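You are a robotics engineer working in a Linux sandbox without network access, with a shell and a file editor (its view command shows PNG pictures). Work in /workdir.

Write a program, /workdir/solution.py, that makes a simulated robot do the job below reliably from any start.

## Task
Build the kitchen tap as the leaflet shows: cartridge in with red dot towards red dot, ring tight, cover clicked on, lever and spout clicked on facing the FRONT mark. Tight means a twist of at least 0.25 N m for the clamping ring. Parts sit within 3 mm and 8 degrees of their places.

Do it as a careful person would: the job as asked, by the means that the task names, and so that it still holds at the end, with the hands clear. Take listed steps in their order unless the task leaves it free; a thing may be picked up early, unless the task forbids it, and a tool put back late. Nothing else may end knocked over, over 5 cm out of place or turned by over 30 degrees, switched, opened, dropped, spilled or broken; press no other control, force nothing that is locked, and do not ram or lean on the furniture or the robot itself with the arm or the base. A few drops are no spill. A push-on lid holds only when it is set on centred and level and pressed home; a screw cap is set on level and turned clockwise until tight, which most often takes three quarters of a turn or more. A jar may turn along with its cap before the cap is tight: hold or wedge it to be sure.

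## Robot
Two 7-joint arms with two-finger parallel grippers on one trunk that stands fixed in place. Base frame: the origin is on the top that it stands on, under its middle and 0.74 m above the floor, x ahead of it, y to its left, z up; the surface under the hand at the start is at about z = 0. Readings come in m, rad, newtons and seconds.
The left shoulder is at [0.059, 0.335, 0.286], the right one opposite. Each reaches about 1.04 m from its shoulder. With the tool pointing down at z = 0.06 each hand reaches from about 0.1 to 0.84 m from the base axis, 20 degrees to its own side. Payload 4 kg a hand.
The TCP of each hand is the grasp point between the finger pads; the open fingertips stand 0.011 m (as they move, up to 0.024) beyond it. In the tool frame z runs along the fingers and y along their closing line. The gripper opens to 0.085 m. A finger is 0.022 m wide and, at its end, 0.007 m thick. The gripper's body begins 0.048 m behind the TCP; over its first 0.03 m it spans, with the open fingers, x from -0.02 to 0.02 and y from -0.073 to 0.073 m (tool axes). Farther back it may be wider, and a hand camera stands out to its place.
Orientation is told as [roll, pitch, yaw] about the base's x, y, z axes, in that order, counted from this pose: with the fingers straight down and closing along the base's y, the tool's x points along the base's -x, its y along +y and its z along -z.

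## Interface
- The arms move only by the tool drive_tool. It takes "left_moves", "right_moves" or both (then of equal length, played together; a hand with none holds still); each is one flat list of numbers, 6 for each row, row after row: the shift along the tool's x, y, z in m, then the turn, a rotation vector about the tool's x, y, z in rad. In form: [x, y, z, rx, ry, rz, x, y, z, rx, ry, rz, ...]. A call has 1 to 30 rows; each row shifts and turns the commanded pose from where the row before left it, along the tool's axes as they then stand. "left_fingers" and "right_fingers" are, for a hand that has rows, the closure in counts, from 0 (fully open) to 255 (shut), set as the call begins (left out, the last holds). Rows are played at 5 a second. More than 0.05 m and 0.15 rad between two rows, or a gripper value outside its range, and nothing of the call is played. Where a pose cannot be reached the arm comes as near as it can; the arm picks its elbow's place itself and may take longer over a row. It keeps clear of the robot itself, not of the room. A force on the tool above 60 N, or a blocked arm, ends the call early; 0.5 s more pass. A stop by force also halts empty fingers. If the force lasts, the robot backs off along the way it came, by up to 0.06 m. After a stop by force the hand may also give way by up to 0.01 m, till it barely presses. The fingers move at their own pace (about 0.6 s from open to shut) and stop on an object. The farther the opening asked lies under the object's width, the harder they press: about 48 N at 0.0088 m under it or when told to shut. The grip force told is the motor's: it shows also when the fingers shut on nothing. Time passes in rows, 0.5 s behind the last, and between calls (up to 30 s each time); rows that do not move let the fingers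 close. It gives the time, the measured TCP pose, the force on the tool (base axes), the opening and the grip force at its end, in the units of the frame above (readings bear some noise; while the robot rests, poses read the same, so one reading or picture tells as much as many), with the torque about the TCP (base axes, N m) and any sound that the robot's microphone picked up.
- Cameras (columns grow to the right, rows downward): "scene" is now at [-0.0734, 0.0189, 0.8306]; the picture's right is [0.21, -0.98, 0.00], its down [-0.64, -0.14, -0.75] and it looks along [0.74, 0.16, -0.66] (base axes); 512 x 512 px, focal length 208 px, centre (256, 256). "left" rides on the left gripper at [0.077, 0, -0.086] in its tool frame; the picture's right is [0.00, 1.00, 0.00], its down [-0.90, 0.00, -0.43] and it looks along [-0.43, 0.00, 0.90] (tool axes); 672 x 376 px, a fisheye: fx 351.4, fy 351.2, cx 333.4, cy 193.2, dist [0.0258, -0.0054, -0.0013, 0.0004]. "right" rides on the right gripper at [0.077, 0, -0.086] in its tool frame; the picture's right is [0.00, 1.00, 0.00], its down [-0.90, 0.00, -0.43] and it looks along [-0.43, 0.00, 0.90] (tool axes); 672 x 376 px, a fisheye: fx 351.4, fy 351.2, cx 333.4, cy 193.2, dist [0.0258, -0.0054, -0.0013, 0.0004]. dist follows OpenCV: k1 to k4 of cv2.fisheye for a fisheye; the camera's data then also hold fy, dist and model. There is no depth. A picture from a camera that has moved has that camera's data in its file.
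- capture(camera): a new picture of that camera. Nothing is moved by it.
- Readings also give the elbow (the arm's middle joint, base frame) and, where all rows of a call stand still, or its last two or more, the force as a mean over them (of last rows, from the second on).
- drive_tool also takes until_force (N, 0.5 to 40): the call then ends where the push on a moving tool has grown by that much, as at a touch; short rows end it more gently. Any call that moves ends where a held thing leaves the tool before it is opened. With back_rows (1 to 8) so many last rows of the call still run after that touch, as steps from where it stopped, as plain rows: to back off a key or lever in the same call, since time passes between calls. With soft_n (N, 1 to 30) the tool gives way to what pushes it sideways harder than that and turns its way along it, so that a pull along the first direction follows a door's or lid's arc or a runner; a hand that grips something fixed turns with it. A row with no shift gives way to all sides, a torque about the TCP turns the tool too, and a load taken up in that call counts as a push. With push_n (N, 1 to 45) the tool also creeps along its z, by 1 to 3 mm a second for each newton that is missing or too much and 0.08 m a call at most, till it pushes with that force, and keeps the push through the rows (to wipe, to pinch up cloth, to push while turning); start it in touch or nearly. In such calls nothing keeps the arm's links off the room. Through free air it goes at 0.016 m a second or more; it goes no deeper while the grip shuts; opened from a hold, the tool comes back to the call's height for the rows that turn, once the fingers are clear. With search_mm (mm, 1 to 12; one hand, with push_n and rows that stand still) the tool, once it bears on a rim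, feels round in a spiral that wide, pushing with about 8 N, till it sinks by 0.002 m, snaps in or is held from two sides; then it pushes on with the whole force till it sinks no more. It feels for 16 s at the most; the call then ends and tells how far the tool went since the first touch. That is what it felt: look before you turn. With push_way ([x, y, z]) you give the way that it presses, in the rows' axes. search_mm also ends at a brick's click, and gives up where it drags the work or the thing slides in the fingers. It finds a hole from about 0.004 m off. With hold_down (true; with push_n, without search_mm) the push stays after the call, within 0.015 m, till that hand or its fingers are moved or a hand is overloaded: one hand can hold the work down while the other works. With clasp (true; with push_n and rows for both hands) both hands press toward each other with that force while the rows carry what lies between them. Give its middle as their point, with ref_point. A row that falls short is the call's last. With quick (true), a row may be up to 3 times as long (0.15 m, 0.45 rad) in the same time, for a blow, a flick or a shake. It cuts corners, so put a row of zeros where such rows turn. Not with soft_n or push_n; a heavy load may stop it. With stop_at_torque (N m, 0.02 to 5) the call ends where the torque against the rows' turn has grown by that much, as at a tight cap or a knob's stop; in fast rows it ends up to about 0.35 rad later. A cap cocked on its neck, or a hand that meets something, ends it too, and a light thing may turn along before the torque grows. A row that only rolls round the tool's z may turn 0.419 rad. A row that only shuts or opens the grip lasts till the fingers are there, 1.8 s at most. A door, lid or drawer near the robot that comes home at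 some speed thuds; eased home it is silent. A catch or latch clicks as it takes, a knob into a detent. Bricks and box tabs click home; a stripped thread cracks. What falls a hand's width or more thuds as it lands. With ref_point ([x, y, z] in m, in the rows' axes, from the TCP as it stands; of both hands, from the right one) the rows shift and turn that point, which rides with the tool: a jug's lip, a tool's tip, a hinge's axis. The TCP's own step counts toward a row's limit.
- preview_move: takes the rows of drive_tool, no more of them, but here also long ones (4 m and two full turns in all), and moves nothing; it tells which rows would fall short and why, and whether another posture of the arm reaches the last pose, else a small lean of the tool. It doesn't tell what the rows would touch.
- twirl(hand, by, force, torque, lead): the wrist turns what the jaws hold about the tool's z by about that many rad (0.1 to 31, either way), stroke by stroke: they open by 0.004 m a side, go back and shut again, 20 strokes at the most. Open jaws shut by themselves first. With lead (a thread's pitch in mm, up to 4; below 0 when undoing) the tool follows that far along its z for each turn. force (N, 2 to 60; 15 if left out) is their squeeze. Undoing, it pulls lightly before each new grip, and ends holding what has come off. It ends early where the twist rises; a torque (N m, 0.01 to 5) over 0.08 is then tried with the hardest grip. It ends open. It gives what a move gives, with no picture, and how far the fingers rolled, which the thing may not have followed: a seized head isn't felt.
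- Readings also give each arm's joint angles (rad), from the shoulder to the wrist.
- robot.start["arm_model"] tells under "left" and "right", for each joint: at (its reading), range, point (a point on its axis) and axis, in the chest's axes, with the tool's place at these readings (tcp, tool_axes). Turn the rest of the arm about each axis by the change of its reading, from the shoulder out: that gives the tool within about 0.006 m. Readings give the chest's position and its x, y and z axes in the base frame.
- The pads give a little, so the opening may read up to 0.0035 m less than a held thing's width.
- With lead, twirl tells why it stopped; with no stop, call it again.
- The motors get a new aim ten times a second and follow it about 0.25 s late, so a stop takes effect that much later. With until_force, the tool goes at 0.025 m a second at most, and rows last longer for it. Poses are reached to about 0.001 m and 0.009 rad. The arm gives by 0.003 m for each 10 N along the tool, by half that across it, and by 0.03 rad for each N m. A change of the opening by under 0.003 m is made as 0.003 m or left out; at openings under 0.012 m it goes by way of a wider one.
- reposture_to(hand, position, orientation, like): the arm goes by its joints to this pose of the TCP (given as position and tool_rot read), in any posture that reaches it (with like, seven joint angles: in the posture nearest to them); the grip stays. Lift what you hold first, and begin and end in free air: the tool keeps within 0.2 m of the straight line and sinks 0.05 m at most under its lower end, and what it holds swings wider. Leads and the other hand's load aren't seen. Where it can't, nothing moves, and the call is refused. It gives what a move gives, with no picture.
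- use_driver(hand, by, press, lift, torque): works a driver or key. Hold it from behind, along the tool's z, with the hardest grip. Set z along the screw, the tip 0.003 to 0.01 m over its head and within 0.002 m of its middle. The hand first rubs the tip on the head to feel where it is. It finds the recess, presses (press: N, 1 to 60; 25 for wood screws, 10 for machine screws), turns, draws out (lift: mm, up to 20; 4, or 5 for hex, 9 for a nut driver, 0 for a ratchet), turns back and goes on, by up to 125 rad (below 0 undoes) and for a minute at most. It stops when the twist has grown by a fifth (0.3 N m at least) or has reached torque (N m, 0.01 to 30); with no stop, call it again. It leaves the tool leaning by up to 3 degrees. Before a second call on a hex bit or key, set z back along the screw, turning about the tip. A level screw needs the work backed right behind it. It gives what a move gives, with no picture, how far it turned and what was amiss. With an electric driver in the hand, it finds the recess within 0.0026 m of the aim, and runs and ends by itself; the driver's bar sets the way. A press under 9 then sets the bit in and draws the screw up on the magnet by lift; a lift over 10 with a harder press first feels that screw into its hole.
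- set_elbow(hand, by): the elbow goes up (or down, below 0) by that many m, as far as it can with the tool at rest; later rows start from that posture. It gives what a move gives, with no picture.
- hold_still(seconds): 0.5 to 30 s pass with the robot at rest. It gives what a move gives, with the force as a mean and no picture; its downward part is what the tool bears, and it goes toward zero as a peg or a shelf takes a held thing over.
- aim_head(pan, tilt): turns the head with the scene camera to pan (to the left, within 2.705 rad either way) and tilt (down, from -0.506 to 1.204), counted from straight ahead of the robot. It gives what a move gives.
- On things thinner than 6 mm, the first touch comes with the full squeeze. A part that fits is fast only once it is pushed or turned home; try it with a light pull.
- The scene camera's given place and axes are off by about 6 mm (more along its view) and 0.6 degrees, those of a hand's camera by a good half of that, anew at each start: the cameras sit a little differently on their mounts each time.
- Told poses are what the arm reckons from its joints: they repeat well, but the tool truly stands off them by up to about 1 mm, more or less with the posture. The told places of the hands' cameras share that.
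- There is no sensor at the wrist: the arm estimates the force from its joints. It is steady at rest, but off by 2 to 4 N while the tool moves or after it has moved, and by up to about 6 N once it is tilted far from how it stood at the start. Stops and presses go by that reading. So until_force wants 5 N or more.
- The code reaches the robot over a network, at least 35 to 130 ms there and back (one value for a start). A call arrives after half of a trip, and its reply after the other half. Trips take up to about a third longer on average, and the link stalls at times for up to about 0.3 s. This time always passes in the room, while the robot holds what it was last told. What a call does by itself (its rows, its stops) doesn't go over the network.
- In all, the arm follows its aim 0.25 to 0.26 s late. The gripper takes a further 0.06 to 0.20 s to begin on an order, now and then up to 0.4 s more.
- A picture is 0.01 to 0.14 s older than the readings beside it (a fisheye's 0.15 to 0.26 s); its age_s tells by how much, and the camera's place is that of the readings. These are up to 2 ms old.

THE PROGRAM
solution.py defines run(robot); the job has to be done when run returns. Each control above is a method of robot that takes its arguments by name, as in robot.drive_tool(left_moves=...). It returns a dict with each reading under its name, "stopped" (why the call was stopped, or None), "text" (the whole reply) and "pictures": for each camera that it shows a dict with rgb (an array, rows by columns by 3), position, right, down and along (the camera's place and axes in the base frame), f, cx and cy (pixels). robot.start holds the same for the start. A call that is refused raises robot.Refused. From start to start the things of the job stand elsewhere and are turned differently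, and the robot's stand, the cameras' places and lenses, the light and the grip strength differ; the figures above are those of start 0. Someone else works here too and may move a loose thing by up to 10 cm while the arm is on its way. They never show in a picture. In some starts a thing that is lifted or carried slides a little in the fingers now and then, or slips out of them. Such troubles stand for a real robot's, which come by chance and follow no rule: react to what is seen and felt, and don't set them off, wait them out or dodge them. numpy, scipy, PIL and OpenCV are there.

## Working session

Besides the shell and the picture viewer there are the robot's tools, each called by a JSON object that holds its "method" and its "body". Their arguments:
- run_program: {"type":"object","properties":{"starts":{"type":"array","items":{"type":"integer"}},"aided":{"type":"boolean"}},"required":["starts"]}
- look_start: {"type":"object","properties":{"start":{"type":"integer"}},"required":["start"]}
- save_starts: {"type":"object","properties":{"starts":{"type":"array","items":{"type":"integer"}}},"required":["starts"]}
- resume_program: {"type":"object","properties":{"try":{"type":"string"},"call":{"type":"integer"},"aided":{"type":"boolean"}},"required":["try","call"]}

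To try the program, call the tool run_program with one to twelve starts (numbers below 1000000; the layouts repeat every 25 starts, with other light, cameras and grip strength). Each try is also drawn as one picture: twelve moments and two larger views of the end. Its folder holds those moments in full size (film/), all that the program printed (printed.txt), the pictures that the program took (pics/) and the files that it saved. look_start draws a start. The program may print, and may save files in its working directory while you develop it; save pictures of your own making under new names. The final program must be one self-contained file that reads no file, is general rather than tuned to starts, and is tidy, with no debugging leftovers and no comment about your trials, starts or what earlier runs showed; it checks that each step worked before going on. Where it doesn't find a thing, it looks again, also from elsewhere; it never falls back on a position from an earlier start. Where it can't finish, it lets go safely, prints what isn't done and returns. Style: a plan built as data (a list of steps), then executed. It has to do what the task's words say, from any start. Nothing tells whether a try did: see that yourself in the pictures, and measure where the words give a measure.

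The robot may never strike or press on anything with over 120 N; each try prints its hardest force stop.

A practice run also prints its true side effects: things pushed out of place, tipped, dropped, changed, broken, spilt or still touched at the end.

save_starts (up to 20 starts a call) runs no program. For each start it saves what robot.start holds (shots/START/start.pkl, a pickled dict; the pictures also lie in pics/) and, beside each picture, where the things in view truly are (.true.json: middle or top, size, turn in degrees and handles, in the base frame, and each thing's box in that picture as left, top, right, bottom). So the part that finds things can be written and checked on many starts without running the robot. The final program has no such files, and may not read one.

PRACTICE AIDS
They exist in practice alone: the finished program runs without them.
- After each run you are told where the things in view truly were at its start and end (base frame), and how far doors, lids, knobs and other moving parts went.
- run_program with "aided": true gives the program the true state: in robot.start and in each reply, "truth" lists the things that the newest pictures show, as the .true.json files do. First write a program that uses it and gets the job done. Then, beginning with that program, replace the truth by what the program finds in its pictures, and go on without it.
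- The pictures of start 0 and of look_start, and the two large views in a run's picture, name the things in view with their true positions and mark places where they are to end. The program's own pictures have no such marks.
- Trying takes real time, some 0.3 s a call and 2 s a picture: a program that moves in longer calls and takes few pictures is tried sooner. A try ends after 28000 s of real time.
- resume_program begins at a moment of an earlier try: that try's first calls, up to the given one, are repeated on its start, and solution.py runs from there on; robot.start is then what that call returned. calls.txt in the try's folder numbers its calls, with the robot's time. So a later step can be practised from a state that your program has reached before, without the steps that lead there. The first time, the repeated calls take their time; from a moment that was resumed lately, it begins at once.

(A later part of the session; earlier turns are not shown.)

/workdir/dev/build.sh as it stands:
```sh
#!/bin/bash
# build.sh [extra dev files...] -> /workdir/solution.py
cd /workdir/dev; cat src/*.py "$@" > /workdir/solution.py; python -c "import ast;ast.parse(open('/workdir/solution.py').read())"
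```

```bash
cd /workdir; cat dev/log.py dev/drops.py dev/ed.py dev/stats.py; cat dev/dry.py
```

```text
# ---- dev logging
import pickle, time, traceback
_LOG=[]; _F=[None]; _T0=time.process_time(); _AID=[False]; _TRUE={}
_NAMES={'cartridge':'tap cartridge','clamping ring':'clamping ring','cover':'tap cover','lever':'tap lever','spout':'tap spout','slab':'tap slab'}
def _t(): return f"[{_F[0].link.readings['t']:.0f}s c{_F[0].link.calls}]"
def _p(P): return f"({P[0,3]*1e3:.1f},{P[1,3]*1e3:.1f},{P[2,3]*1e3:.1f}) y{heading(P)/DEG:.1f} t{tilt(P)/DEG:.1f}"
def _w(P): v=twist(P); return '['+' '.join(f'{x:.1f}' for x in np.r_[v[:3]/MM,v[3:]/DEG])+']'
def _note(*a): _LOG.append(('text',' '.join(map(str,(_t(),*a)))))
def _wrap(cls,name,after=None,before=None):
    f=getattr(cls,name)
    def g(self,*a,**k):
        s=before(self,*a,**k) if before else None
        r=f(self,*a,**k)
        if after: after(self,r,s,*a,**k)
        return r
    setattr(cls,name,g)
Link.calls=0
def _call(self,r,s,control,**k):
    self.calls+=1
    if r['stopped'] or 'heard' in r['text']: _note('  !',control,str(r['stopped'])[:110],[l for l in r['text'].splitlines() if 'heard' in l])
_wrap(Link,'call',_call)
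def _picture(self,camera):
    r=self.robot.capture(camera=camera); self.calls+=1
    for x in r.get('truth') or []: _TRUE[x['name']]=x
    return r['pictures'][camera]
Link.picture=_picture
def _look(self,v,s):
    h=self.hand
    _LOG.append(('view',dict(call=self.link.calls,side=h.side,pic=v.picture,tool=h.pose,gap=h.gap,mount=h.camera.mount.copy(),balance=h.camera.balance.copy(),
        load=h.load and (h.load.part.name,h.load.hold.copy()),places={t.name:self.bench.body(t).pose for t in self.bench.places},truth=dict(_TRUE),by=traceback.extract_stack()[-4].name+'/'+traceback.extract_stack()[-3].name)))
_wrap(Lookout,'look',_look)
_wrap(Bench,'candidates',lambda self,r,s,thing,views,*a,**k:_note('cand',thing.name,*a[3:],f'{time.process_time()-s:.1f}s',*[f'{sp:.2f} {_p(b.pose)}' for sp,b in r[:2]]),lambda *a,**k:time.process_time())
_wrap(Lookout,'learn_camera',lambda self,r,s:_note('camera',self.hand.side,_w(self.hand.camera.mount),'slab',_p(self.bench.places[slab])))
_wrap(Fitter,'shove',None,lambda self,part:print(_t(),'shove',part.name,_p(self.bench.places[part])))
_wrap(Fitter,'take',lambda self,r,s,hand,part,holds:r and _note('took',part.name,self.hand.side,f'gap {self.hand.gap*1e3:.1f} lean {tilt(self.hand.pose@TOOL_DOWN)/DEG:.0f} hover-fit',_w(inverse(s)@self.bench.places[part]),len(holds),'holds'),lambda self,hand,part,holds:self.bench.places[part])
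def _hold(self,r,s,view):
    h=self.hand; _note('hold',_w(h.load.hold@inverse(s)),f'support {self.bench.sight([view],h.load.part).edge_support(h.held):.2f}')
_wrap(Fitter,'check_hold',_hold,lambda self,view:self.hand.load.hold)
_wrap(Fitter,'aim',lambda self,r,s,**k:_note('  seat',_w(inverse(s)@self.bench.seat(self.hand.load.part)),f'h {self.held_height()*1e3:.1f}'),lambda self,**k:self.bench.seat(self.hand.load.part))
_wrap(Fitter,'remeasure_hold',lambda self,r,s,view:_note('remeasured',_w(self.hand.load.hold@inverse(s)),f'own support {self.bench.sight([view],self.hand.load.part).edge_support(self.hand.held):.2f}'),lambda self,view:self.hand.load.hold)
_wrap(Lookout,'side_view',lambda self,r,s:_note('side view',r is not None))
def _bear(self,r,s,force,seconds=1,**k):
    f=_F[0]; off=_w(inverse(f.bench.seat(self.load.part)@turn(Z,self.load.swivel))@self.held.pose) if self.load else f'tips {(self.pose[2,3]-finger_reach(self.gap))*1e3:.1f}'
    _note('  bear',force,*k,self.reading('ft_force'),off)
_wrap(Hand,'bear_down',_bear)
_wrap(Fitter,'insert',lambda self,r,s,part:_note('entered',part.name,_w(inverse(self.bench.seat(part)@turn(Z,self.hand.load.swivel))@self.hand.held.pose),f'swivel {self.hand.load.swivel/DEG:.0f}',self.hand.reading('ft_force')))
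_wrap(Lookout,'examine',lambda self,r,s,part,guess:r and apart(self.bench.seat(part),self.bench.places[part])[0]<.05 and _note('seen',part.name,_w(inverse(self.bench.seat(part))@self.bench.places[part])))
_wrap(Fitter,'turn_over',None,lambda self,part:print(_t(),'turn over',part.name,_p(self.bench.places[part])))
_wrap(Fitter,'recover',None,lambda self,s:s and (print(_t()),_note('SETBACK',s)))
_wrap(Hand,'roll_to',lambda self,r,s,a:_note('  roll',s.round(2),'->',self.joints.round(2)),lambda self,a:self.joints)
_wrap(Fitter,'__init__',lambda self,r,s,robot:_F.__setitem__(0,self))
_run=run
def run(robot):
    try: _run(robot)
    finally:
        print(_t(),f'cpu {time.process_time()-_T0:.0f}s')
        open('log.txt','w').write('\n'.join(x for k,x in _LOG if k=='text')+'\n')
        pickle.dump([x for k,x in _LOG if k=='view'],open('views.pkl','wb'))
_call0=Link.call
def _call1(self,control,**k):
    try: return _call0(self,control,**k)
    except Unreachable as e:
        _note('  refused',str(e)[:200],np.round(k.get('position',[]),3),np.round(k.get('like',[]),2),'from',np.round(self.readings.get(f"{k.get('hand')}_joint angles",[]),2)); raise
Link.call=_call1
_wrap(Hand,'reach',lambda self,r,s,options,ob:r is None and _note('  reach failed',self.side,len(options),'options',traceback.extract_stack()[-3].name))
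_wrap(Hand,'reposture',lambda self,r,s,pose,joints:(np.abs(self.joints-joints).max()>.3 or np.abs(s-joints).max()>2.8) and _note('  repostured',s.round(2),'->',joints.round(2),'got',self.joints.round(2)),lambda self,pose,joints:self.joints)

# ---- dev: lets each part fall once, to rehearse the recovery
_DROP=[cartridge,ring,cover,lever,spout]; _lift=Fitter.lift; _RNG=[None]
def _lift2(self):
    _lift(self); h=self.hand; part=h.load.part
    if part not in _DROP: return
    _DROP.remove(part)
    if _RNG[0] is None: _RNG[0]=np.random.default_rng(int(abs(self.hands[0].camera.mount[0,3])*1e9))
    rng=_RNG[0]; home=h.pose
    for k in range(30):
        P=shift(*rng.normal(0,.015,2),rng.random()*.07)@home@turn(unit(np.r_[rng.normal(size=2),0]),rng.random()*(.9 if k<20 else .1))
        if clearance(along_poses(between(home,P,5),h.hull()),self.obstacles()).min()>.012 and h.postures([home,P],self.obstacles()): break
    else: P=home
    h.slide(P); load,h.load=h.load,None; h.fingers(load.width+.012); h.fingers(0); h.slide(home); h.load=load
    print(_t(),'let fall',part.name)
    h.settle()
Fitter.lift=_lift2
def _ex(self,r,s,part,guess):
    x=_TRUE.get(_NAMES[part.name]); _note('  examine',part.name,r,'middle',(self.bench.body(part).middle*1e3).round() if r else '','true',x and (x['centre'],x['yaw'],x['tilt']))
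_wrap(Lookout,'examine',_ex)
def sub(name,old,new):
    import glob
    p=glob.glob(f'/workdir/dev/src/{name}*.py')[0] if not name.endswith('.py') else '/workdir/dev/'+name
    s=open(p).read(); assert s.count(old)==1,(name,s.count(old),old[:60]); open(p,'w').write(s.replace(old,new))
def block(name,first,nxt,new):
    import glob
    p=glob.glob(f'/workdir/dev/src/{name}*.py')[0]; s=open(p).read(); assert s.count(first)==1,(first,s.count(first))
    a=s.index(first); b=s.index(nxt,a+1) if nxt else len(s); open(p,'w').write(s[:a]+new+s[b:])
import re,glob,sys
for f in sorted(sum([glob.glob(f'/workdir/runs/{p}*/log.txt') for p in sys.argv[1:]],[])):
    part='';ev=[];snap=[];last=None;lines=open(f).read().splitlines()
    for i,l in enumerate(lines):
        m=re.search(r'took (\w+)',l)
        if m: part=m.group(1)[:3]; ev.append(part)
        m=re.search(r'\] (hold|remeasured) \[(.*?)\]',l)
        if m:
            v=[float(x) for x in m.group(2).split()]
            if max(map(abs,v[:3]))>1.2 or abs(v[4])>1.5: ev[-1]+=f'({m.group(1)[0]} x{v[0]} z{v[2]} r{v[4]})'
        if 'slipped' in l: ev[-1]+='(DROP)'
        elif 'SETBACK' in l and ev and not ev[-1].endswith('!'): ev[-1]+='!'
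        if 'search_mm' in l: ev[-1]+='s'
        if 'snap' in l: snap.append(part+re.search(r'bear (\d+)',lines[i+1]).group(1) if 'bear' in lines[i+1] else part+'?')
    print(f.split('/')[-2],' '.join(ev),'| snaps',*snap)
# offline stand-in: kinematics + oracle vision, to test planning.  usage: dry.py layouts [drop part] [seeds]
exec(open('/workdir/dev/lib.py').read())
import traceback,copy
np.seterr(all='ignore')
def true_world(n):
    t=layout(n); W={}
    W[slab]=shift(t['tap slab']['centre'][:2],0)@turn(Z,t['tap slab']['yaw']*DEG)
    for b in BOARDS: W[b]=shift(t[b.name]['centre'][:2],0)@turn(Z,t[b.name]['yaw']*DEG)
    x=t['tap leaflet']; W[leaflet]=shift(x['centre'][:2],0)@turn(Z,x['yaw']*DEG)@shift(0,.0005,0)
    for p in PARTS: W[p]=tpose(t,NAMES[p.name])
    W[spout]=W[spout_board]@spout.holder
    x=t['tap cartridge']
    if x['tilt']>10:
        W[cartridge]=pickle.load(open('/workdir/tmp/lying.pkl','rb'))[n%25]
    return W
class Fake:
    class Refused(Exception): pass
    def __init__(s,n,drop=None,seed=0):
        s.start=pickle.load(open(f'/workdir/shots/{n}/start.pkl','rb')); s.r=dict(s.start); s.W=true_world(n); s.held={}; s.calls=0; s.warn=[]
        s.arm={k:Arm(s.start,k) for k in('left','right')}; s.drop=drop; s.rng=np.random.default_rng(seed); s.fast=set(); s.dropped=None
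    def pose(s,h): return frame(s.r[h+'_position'],Rotation.from_euler('xyz',s.r[h+'_tool_rot']).as_matrix())@TOOL_DOWN
    def put(s,h,P,q):
        s.r[h+'_position']=P[:3,3].copy(); s.r[h+'_tool_rot']=Rotation.from_matrix((P@TOOL_DOWN)[:3,:3]).as_euler('xyz'); s.r[h+'_joint angles']=np.array(q)
        if h in s.held: s.W[s.held[h][0]]=P@s.held[h][1]
    def reply(s,stopped=None,text=''):
        s.calls+=1; s.r=dict(s.r,stopped=stopped,text=text,t=s.r['t']+3); return s.r
    def bodies(s,*wo): return {t:t.shape.at(P) for t,P in s.W.items() if t not in wo}
    def check(s,h,P,what):
        part=s.held.get(h,(None,))[0]; pts=carry(P,np.vstack([finger_points(round(s.r[h+'_finger_gap']+.002,4),.01),WRIST.skin(.03)]))
        for t,b in list(s.bodies(part,getattr(s,'ghost',None)).items())+[(None,TABLE)]:
            d=b.nearness(pts,.003).min()
            if d<-.0007 and not(t in PARTS and t.clicks and d>-.004): s.note(f'HIT hand {what} {t and t.name} {d*1e3:.0f}')
            if part is not None:
                d=b.nearness(part.shape.at(P@s.held[h][1]).skin(.006),.003).min()
                near=apart(P@s.held[h][1],s.W[slab]@part.seat@np.eye(4))[0]<.04 or t is part.board
                if d<-.003 and not near: s.note(f'HIT {part.name} {what} {t and t.name} {d*1e3:.0f}')
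    def note(s,x):
        x+=' in '+'/'.join([f.name for f in traceback.extract_stack() if f.filename.endswith(('60_lookout.py','70_fitter.py'))][-2:])
        if x not in s.warn: s.warn.append(x)
    def reposture_to(s,hand,position,orientation,like):
        P=frame(position,Rotation.from_euler('xyz',orientation).as_matrix())@TOOL_DOWN
        for T in s.arm[hand].forward(np.linspace(s.r[hand+'_joint angles'],like,8))[0][1:-1]: s.check(hand,T,'reposture')
        s.put(hand,P,like); s.check(hand,P,'reposture')
        if hand in s.held and s.held[hand][0] is s.drop: s.fall(hand)
        return s.reply()
    def fall(s,h):
        part,_=s.held.pop(h); s.drop=None; s.r[h+'_finger_gap']=0.; a=s.W[part][:3,3]; b=true_world_cache[part][:3,3]
        for _ in range(1000):
            up=part.ups[s.rng.integers(len(part.ups))]
            if (part is lever or part is spout) and up[2]==1 or part.is_round and up[0]==1 and s.rng.random()<.8: continue
            f=s.rng.random(); xy=(a*f+b*(1-f))[:2]+s.rng.normal(0,.04,2)
            for floor in(0,BOARD_TOP,SLAB_TOP):
                P=laid(part,up,np.r_[xy,floor],s.rng.random()*6.28); sk=part.shape.at(P).skin(.004); O=[TABLE,*s.bodies(part).values()]
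                if clearance(sk,O)>-.0008 and clearance(np.r_[part.shape.at(P).middle[:2],floor][None],O)<.0015:
                    s.W[part]=P; s.dropped=f'{part.name} up{np.round(up,1)} {pstr(P)}'; return
    def drive_tool(s,left_moves=None,right_moves=None,left_fingers=None,right_fingers=None,push_n=None,**k):
        h='left' if left_moves else 'right'; rows=np.reshape(left_moves or right_moves,(-1,6)); f=left_fingers if left_moves else right_fingers
        P=s.pose(h); A=s.arm[h]; q=np.array(s.r[h+'_joint angles']); text=''
        if f is not None:
            gap=.085*(1-f/255)
            if h in s.held and gap>s.r[h+'_finger_gap']+.002:
                part,_=s.held.pop(h)
                if part is lever and tilt(s.W[part])<.1 and s.W[part][2,3]<.016:
                    s.W[part]=laid(part,part.ups[1],np.r_[part.shape.at(s.W[part]).middle[:2],BOARD_TOP],heading(s.W[part]))
            elif gap<s.r[h+'_finger_gap'] and not getattr(s,'ghost',None):
                for part in PARTS:
                    L=carry(inverse(P),part.shape.at(s.W[part]).skin(.002)); tip=finger_reach(.03)
                    L=L[(abs(L[:,0])<.011)&(L[:,2]<tip)&(L[:,2]>tip-.037)&(abs(L[:,1])<s.r[h+'_finger_gap']/2)]
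                    if len(L) and np.ptp(L[:,1])>gap and part not in s.fast: gap=np.ptp(L[:,1]); s.held[h]=(part,inverse(P)@s.W[part]); break
            s.r[h+'_finger_gap']=gap
        for row in rows:
            if not row.any(): continue
            P0=P; P=P@untwist(row); goal=A.forward(q[None])[0][0]@untwist(row)
            for _ in range(3):
                F=A.forward(np.vstack([q,q+np.eye(7)*1e-4]))[0]; J=np.array([twist(inverse(F[0])@G) for G in F[1:]]).T/1e-4
                q=q+np.linalg.pinv(J,1e-3)@twist(inverse(F[0])@goal)
            if (q<A.low).any() or (q>A.high).any(): s.note(f'LIMIT {h} joint {np.flatnonzero((q<A.low)|(q>A.high))+1}')
            s.put(h,P,q); s.check(h,P,'slide')
        s.r[h+'_ft_force']=np.array([0,0,push_n or 0.])
        if push_n and push_n>15:
            for part in PARTS:
                seat=s.W[slab]@part.seat; off=(inverse(seat)@s.W[part])[:3,3]
                if part not in s.fast and np.hypot(*off[:2])<.002 and off[2]<part.entry:
                    if h in s.held: s.put(h,shift(0,0,-off[2])@P,q)
                    else: s.W[part]=shift(0,0,-off[2])@s.W[part]
                    if part.clicks: text='heard: snap'; s.fast.add(part)
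                    elif push_n>25: s.fast.add(part)
        return s.reply(text=text)
    def twirl(s,**k): s.W[ring]=s.W[slab]@ring.seat; s.fast.add(ring); return s.reply('torque asked for')
    def hold_still(s,**k): return s.reply()
    def aim_head(s,**k): return s.reply()
    def capture(s,camera):
        p=dict(s.start['pictures'][camera]); p['rgb']=np.zeros((8,8,3))
        if camera!='scene': p['position']=carry(s.pose(camera),(.077,0,-.086))
        return {'pictures':{camera:p}}
R=[None]
def truth_for(body):
    if body.known is BOARD.known: return min((R[0].W[b] for b in BOARDS),key=lambda P:apart(P,body.pose)[0])
    for t,P in R[0].W.items():
        if t.shape.known is body.known: return P
def _fit(self,body,give,pivot=None,reaches=None):
    P=truth_for(body)
    t=[t for t in R[0].W if t.shape.known is body.known]
    if t and t[0].is_round: P=min((P@turn(Z,a) for a in [heading(inverse(P)@body.pose)]),key=lambda Q:apart(Q,body.pose)[1])
    return body.at(P) if apart(P,body.pose)[0]<.012 else body
def _support(self,body):
    if body.known is PEGS.known: return float(apart(body.pose,R[0].W[spout_board])[0]<.01)
    return .5*(apart(truth_for(body),body.pose)[0]<.002)
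def _cand(self,thing,views,centre,half,cell=0,leaning=False):
    Ps=[R[0].W[b] for b in BOARDS] if thing is any_board else [R[0].W[thing]]
    Ps=sorted(Ps,key=lambda P:np.linalg.norm(P[:2,3]-centre[:2]))
    return [(.5,thing.shape.at(P)) for P in Ps if np.abs(thing.shape.at(P).middle-centre)[:2].max()<half]
Sight.fit=_fit; Sight.support=Sight.edge_support=_support; Bench.candidates=_cand; calibrate=lambda *a:True; balance_colours=lambda *a:None
_aim=Fitter.aim
def aim(self,in_doubt=False):
    _aim(self,in_doubt or (SIDE and self.held_height()<.05))
Fitter.aim=aim
_side=Lookout.side_view
def side(self):
    h=self.hand; v=_side(self); _took.append('side:'+('none' if v is None else f'{np.degrees(np.arcsin(abs(unit((v.eye-h.held.middle)*(1,1,0))@h.pose[:3,0]))):.0f}')); return v
Lookout.side_view=side
import os; SIDE=bool(os.environ.get('SIDE'))
FULL=list(PLAN); PRE=[]
_ts=Fitter.take_stock
def ts(self):
    _ts(self)
    for p in PRE: self.bench.places[p]=self.bench.seat(p); self.bench.fitted.append(p)
Fitter.take_stock=ts
_took=[]
_take=Fitter.take
def take(self,hand,part,holds):
    r=_take(self,hand,part,holds); _took.append(f'{part.name[:3]}:{self.hand.side[0]}{tilt(self.hand.pose@TOOL_DOWN)/DEG:.0f}' if r else 'noway'); return r
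_shove=Fitter.shove
def shove(self,part):
    f=R[0]; f.ghost=part; P=self.bench.places[part]
    try: _shove(self,part)
    finally: f.ghost=None
    f.W[part]=self.bench.places[part]; _took.append(f'SHOVE{apart(P,f.W[part])[0]*1e3:.0f}/{tilt(self.hand.pose@TOOL_DOWN)/DEG:.0f}')
Fitter.shove=shove
Fitter.take=take
def dry(n,drop=None,seed=0):
    global true_world_cache
    R[0]=f=Fake(n,drop,seed+100*n); true_world_cache=dict(f.W); _took.clear(); t=time.process_time(); out=[]
    globals()['print']=lambda *a:out.append(' '.join(map(str,a)))
    try:
        if drop is not None:
            k=PARTS.index(drop); PLAN[:]=FULL[k:k+1]
            for p in PARTS[:k]: f.W[p]=f.W[slab]@p.seat; f.fast.add(p)
            PRE[:]=PARTS[:k]; f.fast|=set(PARTS[k+1:])
        run(f)
    except Exception: out.append(traceback.format_exc())
    del globals()['print']
    bad=[o for o in out if not o.startswith('Done')]; bad=[f'{o} x{bad.count(o)}' for o in dict.fromkeys(bad) if not o.startswith('NOT')]+[o for o in bad if o.startswith('NOT')][:1]
    print(n,seed,'OK ' if len(f.fast)==5 else 'FAIL',f'{f.calls}c {time.process_time()-t:.0f}s',' '.join(_took),f.dropped or '',*['\n     '+b for b in bad+f.warn],flush=True)
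if __name__=='__main__':
    for n in eval(sys.argv[1]):
        for seed in range(int(sys.argv[3]) if len(sys.argv)>3 else 1): dry(n,eval(sys.argv[2]) if len(sys.argv)>2 else None,seed)
```

```bash
cd /workdir; cp -r dev/src dev/src_037; dev/build.sh log.py; export OMP_NUM_THREADS=1; head -30 dev/lib.py; (for p in cartridge ring cover spout; do python dev/dry.py "range(25)" $p 1 > tmp/dry_$p.txt 2>&1; done) > /dev/null 2>&1 &
sleep 2; echo started
```

```text
import sys,glob,pickle,json,time; sys.path.insert(0,'/workdir/dev')
for _f in sorted(glob.glob('/workdir/dev/src/*.py')): exec(compile(open(_f).read(),_f,'exec'))
from mont import mont
np.set_printoptions(precision=2,suppress=True,linewidth=170)
def overlay(view,bodies,centre=None,half=60,scale=4,others=True,spacing=3):
    im=np.asarray(view.picture['rgb'])
    if centre is None: x0=y0=0; crop=im
    else:
        u=view.project(np.asarray(centre,float)); x0=int(np.clip(u[0]-half,0,im.shape[1]-2*half)); y0=int(np.clip(u[1]-half,0,im.shape[0]-2*half)); crop=im[y0:y0+2*half,x0:x0+2*half]
    out=cv2.resize(np.ascontiguousarray(crop),None,fx=scale,fy=scale,interpolation=cv2.INTER_CUBIC)
    for k,b in enumerate(bodies):
        L=Sight([view],[o for o in bodies if o is not b] if others else []).outline(view,b,spacing)
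        for p in view.project(L[:,:3]):
            cv2.circle(out,(int(((p[0]-x0+.5)*scale-.5)*16),int(((p[1]-y0+.5)*scale-.5)*16)),int(16*max(.6,scale/4)),[(0,255,0),(255,0,255),(0,255,255),(255,0,0)][k%4],-1,cv2.LINE_AA,4)
    return out
def tpose(t,name):
    x=t[name]; c=np.array(x['centre']); a=x['yaw']*DEG; P=shift(c)@turn(Z,a)
    off={'tap slab':(0,0,-.047),'tap cartridge':(0,0,-.0335),'clamping ring':(0,0,-.007),'tap cover':(0,0,-.009),'tap lever':(0,.0385,-.0115),'tap spout':(0,.062,-.072)}.get(name)
    if off is None: off=(0,0,-c[2])
    if name in('tap spout','tap lever'): P=P@turn(X,x['tilt']*DEG)
    return P@shift(off)
def pstr(P): 
    return f"({P[0,3]*1e3:.1f},{P[1,3]*1e3:.1f},{P[2,3]*1e3:.1f}) yaw {heading(P)/DEG:.1f} tilt {tilt(P)/DEG:.1f}"
def layout(n): return {x['name']:x for x in json.load(open(f'/workdir/shots/{n%25}/pics/000_scene.true.json'))['things']}
def load17(n,h):
    S=pickle.load(open(f'/workdir/runs/017_start{n}/shots.pkl','rb')); m,b,P=pickle.load(open('/workdir/tmp/cal17.pkl','rb'))[n,h]
    cam=Camera(m,b,True); V={}
    for s in S:
        if s['cam']==h: V.setdefault(s['tag'],[]).append(View(s['pic'],cam,[gripper(s['gap']).at(s['tool'])]))
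    return V,P
started
```

{"method": "run_program", "body": {"starts": [300,303,306,323]}}

```text
start 300: the program ran to its end; ended at 1168 s after 549 calls; force stops 0; side effects: none; picture: runs/037_start300/film.png
truly, at the start (base frame, m): tap slab middle [0.54, 0.009, 0.047], turned 6.0 degrees; tap cartridge middle [0.568, -0.271, 0.052], turned 80.0 degrees; clamping ring middle [0.586, -0.174, 0.016], turned -144.0 degrees; tap cover middle [0.477, -0.212, 0.018], turned 80.0 degrees; tap lever middle [0.496, 0.161, 0.011], turned 26.0 degrees; tap spout middle [0.505, 0.335, 0.08], turned 90.0 degrees; tap leaflet middle [0.249, -0.057, 0.133], turned 88.0 degrees; valve parts board middle [0.521, -0.22, 0.009], turned 80.0 degrees; spout parts board middle [0.51, 0.29, 0.018], turned 90.0 degrees
truly, at the end (base frame, m): tap slab middle [0.54, 0.009, 0.047], turned 6.0 degrees; tap cover middle [0.59, 0.034, 0.095], turned 87.0 degrees; tap lever middle [0.594, -0.004, 0.121], turned 6.0 degrees; tap spout middle [0.497, -0.038, 0.116], turned 6.0 degrees
Setback: the cartridge is 3.6 mm and 3 degrees off its place
[328s c135]
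Done: cartridge in, red dot towards red dot
Done: clamping ring tight
Done: cover clicked on
Done: lever clicked on, facing FRONT
Done: spout clicked in, facing FRONT
[1168s c549] cpu 205s

start 303: the program ran to its end; ended at 1054 s after 533 calls; force stops 0; side effects: none; picture: runs/037_start303/film.png
truly, at the start (base frame, m): tap slab middle [0.468, 0.001, 0.047], turned 43.0 degrees; tap cartridge middle [0.315, -0.215, 0.052], turned 45.0 degrees; clamping ring middle [0.374, -0.155, 0.016], turned 45.0 degrees; tap cover middle [0.274, -0.114, 0.018], turned 45.0 degrees; tap lever middle [0.583, 0.178, 0.015], turned -52.0 degrees; tap spout middle [0.67, 0.244, 0.08], turned 56.0 degrees; tap leaflet middle [0.34, 0.277, 0.133], turned 41.0 degrees; spout parts board middle [0.649, 0.204, 0.018], turned 56.0 degrees; valve parts board middle [0.306, -0.146, 0.009], turned 45.0 degrees
truly, at the end (base frame, m): tap slab middle [0.468, 0.001, 0.047], turned 43.0 degrees; tap cover middle [0.493, 0.051, 0.095], turned 26.0 degrees; tap lever middle [0.519, 0.022, 0.121], turned 43.0 degrees; tap spout middle [0.463, -0.062, 0.116], turned 44.0 degrees; tap leaflet middle [0.34, 0.277, 0.133], turned 41.0 degrees
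Done: cartridge in, red dot towards red dot
Done: clamping ring tight
Done: cover clicked on
Done: lever clicked on, facing FRONT
Done: spout clicked in, facing FRONT
[1054s c529] cpu 200s

start 306: the program ran to its end; ended at 1271 s after 603 calls; force stops 0; side effects: none; picture: runs/037_start306/film.png
truly, at the start (base frame, m): tap slab middle [0.441, 0.07, 0.047], turned 133.0 degrees; tap cartridge middle [0.224, -0.129, 0.035], turned -4.0 degrees; clamping ring middle [0.29, -0.131, 0.016], turned -164.0 degrees; tap cover middle [0.213, -0.09, 0.018], turned 47.0 degrees; tap lever middle [0.581, 0.231, 0.029], turned 52.0 degrees; tap spout middle [0.646, 0.295, 0.08], turned 52.0 degrees; tap leaflet middle [0.287, 0.284, 0.133], turned 45.0 degrees; spout parts board middle [0.622, 0.257, 0.018], turned 52.0 degrees; valve parts board middle [0.246, -0.123, 0.009], turned 47.0 degrees
truly, at the end (base frame, m): tap slab middle [0.441, 0.07, 0.047], turned 133.0 degrees; tap cover middle [0.391, 0.095, 0.095], turned 29.0 degrees; tap lever middle [0.42, 0.12, 0.121], turned 130.0 degrees; tap spout middle [0.505, 0.066, 0.115], turned 133.0 degrees; tap leaflet middle [0.287, 0.284, 0.133], turned 45.0 degrees
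[216s c72] turn over cartridge (235.1,-159.4,24.2) y-37.5 t72.9
Done: cartridge in, red dot towards red dot
Done: clamping ring tight
Done: cover clicked on
Done: lever clicked on, facing FRONT
Setback: the spout is 8.1 mm and 3 degrees off its place
[1164s c560]
Done: spout clicked in, facing FRONT
[1271s c603] cpu 230s

start 323: the program ran to its end; ended at 1146 s after 559 calls; force stops 0; side effects: none; picture: runs/037_start323/film.png
truly, at the start (base frame, m): tap slab middle [0.483, -0.023, 0.047], turned -52.0 degrees; tap cartridge middle [0.341, -0.293, 0.026], turned 57.0 degrees; clamping ring middle [0.337, -0.174, 0.016], turned 54.0 degrees; tap cover middle [0.231, -0.148, 0.018], turned 54.0 degrees; tap lever middle [0.61, 0.195, 0.029], turned 43.0 degrees; tap spout middle [0.684, 0.248, 0.08], turned 43.0 degrees; tap leaflet middle [0.242, 0.17, 0.133], turned 42.0 degrees; valve parts board middle [0.267, -0.175, 0.009], turned 54.0 degrees; spout parts board middle [0.654, 0.214, 0.018], turned 43.0 degrees
truly, at the end (base frame, m): tap slab middle [0.483, -0.023, 0.047], turned -52.0 degrees; tap cover middle [0.531, -0.051, 0.095], turned 91.0 degrees; tap lever middle [0.501, -0.076, 0.121], turned -51.0 degrees; tap spout middle [0.42, -0.011, 0.116], turned -52.0 degrees
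[215s c73] turn over cartridge (312.9,-274.9,26.4) y163.3 t90.2
Done: cartridge in, red dot towards red dot
Done: clamping ring tight
Done: cover clicked on
Done: lever clicked on, facing FRONT
Done: spout clicked in, facing FRONT
[1146s c559] cpu 212s
```

```bash
cd /workdir; python dev/stats.py 037; echo; sed -n 1,75p runs/037_start300/log.txt | cut -c1-170; echo ......; tail -62 runs/037_start306/log.txt | cut -c1-170
```

```text
037_start300 cars! car cla cov lev spo(h x-1.3 z-0.0 r-0.1) spo | snaps cov20 lev27 spo33
037_start303 car(h x-0.0 z3.5 r0.0)s cla cov lev(h x-1.3 z-0.1 r-0.1)(r x1.1 z-1.5 r0.5) spo spo | snaps cov20 lev27 spo33
037_start306 car cars cla cov lev(h x1.8 z0.1 r-0.0) spo(h x1.5 z0.0 r-0.0)(r x1.5 z0.0 r-0.8) spo! spo | snaps cov20 lev20 spo20
037_start323 car car(h x1.4 z0.1 r0.1)(r x-1.3 z1.4 r0.7)s cla cov lev spo spo | snaps cov20 lev39 spo27

[28s c9] cand leaflet 2.8s 0.56 (223.5,-45.5,-0.2) y87.6 t0.4 0.55 (227.5,-45.8,-0.2) y87.8 t0.1
[28s c9] cand slab 1.9s 0.33 (521.4,18.4,-0.1) y5.8 t0.0 0.32 (522.8,18.5,-0.3) y5.9 t0.0
[28s c9] cand board 0.8s 0.62 (496.8,-206.3,-0.4) y79.9 t0.1 0.55 (494.0,296.2,-0.1) y89.5 t0.0
[70s c28] cand slab 6.6s 0.69 (539.5,7.6,1.0) y6.0 t0.2
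[70s c28] camera left [2.2 -0.0 0.3 -0.3 -0.5 -0.0] slab (539.6,7.7,1.1) y5.9 t0.2
[100s c38] cand board 3.8s 0.54 (509.6,289.3,1.1) y89.7 t0.3 0.22 (540.1,304.8,0.4) y-0.1 t0.4
[143s c57] cand slab 6.5s 0.73 (538.6,9.1,-1.5) y5.9 t0.1
[143s c57] camera right [0.8 -0.9 4.7 0.2 -0.0 0.2] slab (538.6,9.0,-1.6) y6.0 t0.1
[173s c67] cand board 4.6s 0.64 (520.5,-219.0,-1.4) y80.1 t0.4 0.25 (549.2,-208.4,-0.8) y-9.5 t0.1
[173s c67] cand cartridge 6.9s 0.41 (567.3,-270.2,16.2) y79.9 t0.1
[173s c67] cand clamping ring 5.1s 0.70 (585.1,-173.5,7.5) y-0.0 t0.8
[173s c67] cand cover 6.7s 0.73 (476.0,-211.4,7.9) y-0.0 t0.5 0.22 (485.5,-74.8,58.8) y-84.0 t80.7
[173s c67] cand lever 11.5s 0.51 (478.4,196.6,10.7) y26.3 t17.0 0.23 (532.6,99.8,13.2) y-148.9 t8.0
[173s c67] cand spout 13.5s 0.46 (438.8,334.2,10.3) y89.9 t3.1
[216s c73] cand cartridge 7.3s 0.52 (567.3,-269.8,16.1) y80.7 t0.3
[241s c89] took cartridge right gap 10.0 lean 0 hover-fit [-0.5 0.1 0.0 0.1 0.2 -0.3] 8 holds
[250s c93] hold [-0.2 0.5 -0.1 -0.0 0.1 -0.0] support 0.64
[250s c93]   seat [0.0 0.0 -0.0 -0.0 0.1 -0.0] h 59.9
[262s c104] hold [-0.1 0.0 -0.1 -0.0 0.1 0.0] support 0.60
[262s c104]   seat [-0.2 -0.1 -0.0 0.1 0.0 0.0] h 41.7
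[290s c115]   bear 10 search_mm [-1.2 -6.2  7.6] [-0.4 0.9 29.2 -0.3 -0.0 4.4]
[292s c116]   bear 2 [-0.1 -5.2  0.6] [-0.3 0.7 29.2 -0.4 -0.1 3.9]
[293s c118] hold [-0.4 -0.2 -0.1 -0.2 0.1 -0.2] support 0.49
[293s c118] entered cartridge [-0.4 0.7 29.4 -0.6 -0.3 4.0] swivel 0 [-0.3 -5.5  1.1]
[296s c119]   bear 12 soft_n [-0.6 -4.  10.8] [-0.6 0.6 29.3 -0.6 -0.0 4.0]
[298s c120]   bear 20 soft_n [-1.7 -4.1 19.4] [-0.5 0.8 29.0 -0.5 -0.3 4.2]
[300s c121]   bear 27 soft_n [-1.3 -4.4 20.5] [-0.1 0.8 18.1 -0.5 -0.4 4.4]
[302s c122]   bear 33 soft_n [-1.5 -4.1 29.7] [0.4 0.3 3.0 -0.2 -0.4 4.4]
[304s c123]   bear 39 soft_n [-1.6 -3.2 37.4] [0.9 0.6 2.9 -0.0 -0.9 4.4]
[307s c124]   bear 45 soft_n [ 0.6 -1.2 43.2] [1.4 0.8 2.7 0.2 -1.3 4.1]
[309s c125]   bear 45 soft_n [ 0.1 -1.5 44.3] [1.4 1.0 2.7 0.3 -1.3 4.1]
[311s c126]   bear 1 [11.2  6.3 -0.1] [-0.1 -0.4 2.5 0.1 -0.7 4.2]
[328s c135] cand cartridge 10.3s 0.64 (588.5,34.5,56.0) y9.2 t0.8
[328s c135] seen cartridge [-0.0 -0.0 3.6 0.1 -0.9 3.2]
[328s c135] SETBACK the cartridge is 3.6 mm and 3 degrees off its place
[356s c141] cand cartridge 8.3s 0.63 (588.4,34.4,56.0) y9.7 t0.8
[356s c141] seen cartridge [0.0 0.1 3.5 0.3 -0.9 3.8]
[387s c157] took cartridge right gap 10.0 lean 1 hover-fit [0.1 0.2 -0.1 0.1 0.1 -0.4] 8 holds
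[390s c159]   bear 12 soft_n [-2.2 -3.2 11.9] [-0.1 -0.6 3.4 -0.1 -0.1 -0.0]
[392s c160]   bear 20 soft_n [-3.1 -3.  19. ] [0.4 -0.0 1.8 -0.1 -0.0 -0.4]
[394s c161]   bear 27 soft_n [-3.4 -3.4 26.3] [1.1 -0.1 -0.0 -0.2 -0.4 -0.4]
[397s c162]   bear 1 [5.7 3.5 0.7] [0.7 -0.2 -0.0 -0.3 -0.2 -0.4]
[414s c171] cand cartridge 8.5s 0.62 (588.6,35.1,52.3) y6.2 t0.4
[414s c171] seen cartridge [0.3 0.7 -0.0 0.3 0.2 0.3]
[439s c177] cand clamping ring 3.6s 0.63 (585.0,-173.9,7.5) y-0.0 t0.6
[461s c193] took clamping ring right gap 45.6 lean 1 hover-fit [0.1 0.2 0.2 -0.0 0.1 0.0] 12 holds
[470s c199] hold [0.2 -0.0 0.1 0.0 -0.1 -0.0] support 0.53
[470s c199]   seat [0.2 0.4 -0.1 -0.1 0.0 0.1] h 59.7
[482s c210] hold [-0.1 -0.3 -0.1 0.0 -0.1 -0.0] support 0.58
[482s c210]   seat [-0.3 -0.2 0.2 -0.1 -0.0 -0.0] h 15.9
[496s c221]   bear 2 [-0.3 -1.8  3.3] [0.0 0.2 5.2 0.2 0.1 -0.0]
[497s c223] hold [-0.2 0.3 0.1 -0.0 0.0 0.0] support 0.59
[497s c223] entered clamping ring [0.4 0.1 5.1 0.3 0.1 -0.0] swivel -0 [-0.2 -1.5  3.5]
[500s c224]   bear 6 soft_n [-1.1 -2.1  6.3] [0.4 0.1 5.1 0.3 0.1 -0.0]
[501s c225]   bear 1 [ 0.8 -0.3 -1. ] [0.4 0.1 5.1 0.3 0.1 -0.0]
[503s c227]   roll [ 0.52  0.98 -0.21  0.92  0.18  1.26  0.98] -> [ 0.48  0.98 -0.3   0.93  0.26  1.25  1.37]
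[523s c237]   roll [ 0.7   0.97  0.25  0.95 -0.22  1.25 -1.19] -> [ 0.3   1.12 -0.9   0.92  0.81  1.4   0.9 ]
[543s c247]   roll [ 0.6   0.97  0.    0.94  0.    1.24 -1.52] -> [ 0.28  1.15 -1.    0.91  0.89  1.44  0.99]
[564s c257]   roll [ 0.58  0.97 -0.05  0.93  0.05  1.25 -1.44] -> [ 0.3   1.13 -0.94  0.92  0.84  1.41  1.03]
[584s c267]   roll [ 0.58  0.97 -0.04  0.93  0.03  1.25 -1.39] -> [ 0.31  1.11 -0.87  0.91  0.78  1.39  1.05]
[604s c277]   roll [ 0.6   0.97 -0.    0.93  0.    1.24 -1.38] -> [ 0.32  1.1  -0.84  0.92  0.75  1.38  1.04]
[624s c287]   roll [ 0.61  0.97  0.02  0.93 -0.01  1.24 -1.4 ] -> [ 0.32  1.11 -0.86  0.9   0.76  1.4   1.03]
[649s c296]   ! twirl the twist at the wrist rose to the torque asked for []
[666s c304] cand clamping ring 3.8s 0.57 (588.5,34.5,84.7) y6.0 t0.3
[666s c304] seen clamping ring [0.1 -0.2 0.2 0.4 0.1 0.0]
[685s c310] cand cover 4.0s 0.56 (475.8,-211.7,7.6) y0.0 t0.8
[709s c326] took cover right gap 51.6 lean 0 hover-fit [-0.0 0.5 0.3 -0.3 -0.2 -0.0] 12 holds
[719s c332] hold [0.1 -0.2 0.3 0.1 0.0 0.0] support 0.57
[719s c332]   seat [-0.0 0.1 -0.5 -0.0 -0.0 0.0] h 60.0
[731s c343] hold [0.0 0.2 0.1 0.1 0.0 -0.0] support 0.60
[731s c343]   seat [0.2 0.1 0.1 -0.0 -0.0 0.0] h 18.1
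[745s c354]   bear 2 [-0.3 -1.   2.6] [-0.2 0.1 1.3 -0.1 0.1 0.3]
[747s c356] hold [-0.3 -0.5 0.1 -0.0 -0.1 0.0] support 0.54
[747s c356] entered cover [-0.4 -0.4 1.3 -0.1 0.0 0.3] swivel -0 [-0.2 -1.   2.7]
[756s c362]   bear 12 soft_n [-3.1 -1.5 11.7] tips 103.8
......
[757s c359]   seat [0.0 -0.3 0.1 -0.0 0.0 -0.1] h 17.9
[771s c370]   bear 2 [-0.9 -0.4  2.6] [0.1 0.0 0.7 0.1 0.0 -0.0]
[772s c372] hold [-0.2 0.0 0.0 -0.0 -0.0 0.0] support 0.55
[772s c372] entered cover [0.0 -0.2 0.7 0.1 0.0 -0.0] swivel -150 [-1.  -0.4  2.6]
[782s c378]   bear 12 soft_n [-1.8 -1.7 10.9] tips 105.0
[784s c379]   ! drive_tool None ['heard: snap']
[784s c379]   bear 20 soft_n [-2.8 -2.4 21.1] tips 103.9
[787s c380]   bear 1 [-0.3  0.9  0.5] tips 104.2
[808s c388] cand cover 4.8s 0.59 (391.5,94.4,86.3) y133.1 t0.6 0.19 (429.7,121.8,66.3) y38.8 t91.6
[808s c388] seen cover [0.1 0.3 -0.1 0.1 -0.6 0.0]
[832s c396] cand lever 7.5s 0.52 (550.6,254.6,18.0) y52.0 t1.3 0.23 (623.9,181.5,15.8) y-125.4 t65.7
[863s c414] took lever left gap 26.0 lean 2 hover-fit [0.2 0.4 0.1 0.3 -0.2 -0.4] 4 holds
[880s c420] hold [1.8 -0.1 0.1 -0.0 -0.0 -0.3] support 0.60
[894s c425] side view True
[894s c425] remeasured [-0.6 -0.0 1.1 -0.3 0.1 -0.1] own support 0.62
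[894s c425]   seat [0.5 0.1 -0.0 -0.0 -0.1 -0.1] h 58.9
[915s c436] hold [0.2 0.1 -0.0 0.0 0.0 -0.2] support 0.63
[915s c436]   seat [-0.1 0.0 0.1 -0.0 -0.1 -0.0] h 21.5
[929s c447]   bear 2 [-1.1  1.5  1.2] [0.5 0.2 2.3 -0.1 -0.3 -0.0]
[930s c449] hold [-0.5 0.1 -0.1 0.0 0.0 -0.0] support 0.65
[930s c449] entered lever [0.5 -0.4 2.4 -0.0 -0.3 0.0] swivel 0 [-1.1  1.7  1.4]
[940s c455]   bear 12 soft_n [-3.7  0.1 11.4] tips 132.1
[942s c456]   ! drive_tool None ['heard: snap']
[942s c456]   bear 20 soft_n [-3.7  1.9 20. ] tips 131.1
[944s c457]   bear 1 [-1.5 -0.6  0.2] tips 131.4
[959s c465] cand lever 7.7s 0.55 (391.5,94.7,109.2) y130.3 t0.4 0.30 (392.1,148.3,33.2) y127.1 t15.8
[959s c465] seen lever [0.3 -0.1 -0.6 -0.5 0.1 -2.7]
[984s c471] cand spout 7.0s 0.44 (594.1,335.3,9.4) y51.7 t3.1
[1012s c487] took spout left gap 20.7 lean 3 hover-fit [-0.0 -0.4 -0.2 -0.3 0.2 -0.3] 8 holds
[1029s c492] hold [1.5 -0.6 0.0 -0.1 -0.0 0.2] support 0.57
[1052s c498] side view True
[1052s c498] remeasured [1.5 -0.1 0.0 -0.1 -0.8 -0.0] own support 0.61
[1052s c498]   seat [0.2 0.4 0.0 0.0 0.0 0.1] h 59.0
[1073s c509] hold [-0.1 -0.1 -0.0 0.0 -0.0 0.2] support 0.61
[1073s c509]   seat [-0.1 -0.0 0.3 0.0 0.0 0.0] h 27.0
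[1088s c520]   bear 2 [-1.4  0.  -0.6] [-0.2 0.1 0.5 0.1 0.2 -0.1]
[1089s c522] hold [-0.5 0.2 -0.0 -0.1 0.0 -0.2] support 0.53
[1089s c522] entered spout [0.2 -0.4 0.5 0.1 -0.0 0.1] swivel -0 [-1.4  0.  -0.8]
[1106s c531] cand spout 8.8s 0.43 (459.3,21.4,42.4) y132.7 t1.8 0.21 (428.9,8.8,27.9) y129.1 t4.2
[1106s c531] seen spout [0.4 -0.1 0.6 1.6 0.1 -0.4]
[1140s c547] took spout left gap 20.7 lean 2 hover-fit [0.2 -0.1 -0.0 0.1 -0.1 0.6] 4 holds
[1144s c549]   bear 12 soft_n [-1.4  1.6 11.7] [0.1 -0.2 0.1 -0.1 -0.1 -0.0]
[1146s c550]   ! drive_tool None ['heard: snap']
[1146s c550]   bear 20 soft_n [-2.6  1.8 20. ] [0.6 -0.0 -1.1 -0.2 -0.1 -0.0]
[1148s c551]   bear 1 [ 2.1 -2.9  0.9] [0.6 -0.0 -1.1 -0.2 -0.1 -0.0]
[1164s c560] cand spout 8.1s 0.40 (459.9,28.6,37.4) y132.1 t2.8 0.27 (492.2,83.5,10.5) y131.4 t8.6
[1164s c560] seen spout [5.5 -5.5 -4.7 -2.5 -1.6 -1.0]
[1164s c560] SETBACK the spout is 8.1 mm and 3 degrees off its place
[1188s c566] cand spout 8.4s 0.38 (459.8,23.3,40.3) y132.7 t1.1 0.24 (419.8,9.6,17.9) y132.7 t3.5
[1188s c566] seen spout [1.5 -1.9 -1.9 -1.3 -0.3 -0.4]
[1223s c582] took spout left gap 20.7 lean 1 hover-fit [-0.7 -0.5 -0.1 0.2 0.3 0.3] 4 holds
[1226s c584]   bear 12 soft_n [-1.9 -1.  11.4] [0.5 -0.3 -2.5 -0.4 -0.1 -0.4]
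[1228s c585]   bear 20 soft_n [-2.1 -0.5 20.9] [0.5 -0.1 -2.5 -0.3 -0.1 -0.4]
[1230s c586]   bear 27 soft_n [-2.4 -0.4 27.2] [0.5 -0.3 -2.5 -0.4 -0.1 -0.4]
[1232s c587]   bear 33 soft_n [-1.9 -0.8 33.6] [0.3 -0.3 -2.5 -0.4 0.0 -0.4]
[1234s c588]   bear 39 soft_n [-0.8 -1.2 37.9] [0.2 -0.4 -3.7 -0.5 0.1 -0.4]
[1236s c589]   bear 45 soft_n [-1.3 -1.4 44.6] [0.6 -0.4 -9.3 -0.6 0.0 -0.3]
[1238s c590]   bear 45 soft_n [-0.9 -3.4 45.8] [0.6 -0.6 -9.4 -0.7 0.0 -0.1]
[1241s c591]   bear 1 [ 9.4 -8.7 -0.2] [1.1 0.3 -9.3 -0.5 -0.2 -0.1]
[1244s c593]   ! drive_tool None ['heard: pop']
[1257s c600] cand spout 7.3s 0.44 (458.7,23.6,41.8) y133.1 t1.5 0.19 (458.1,31.6,60.0) y132.5 t3.6
[1257s c600] seen spout [2.1 -1.8 -0.3 1.3 -0.1 0.2]
```

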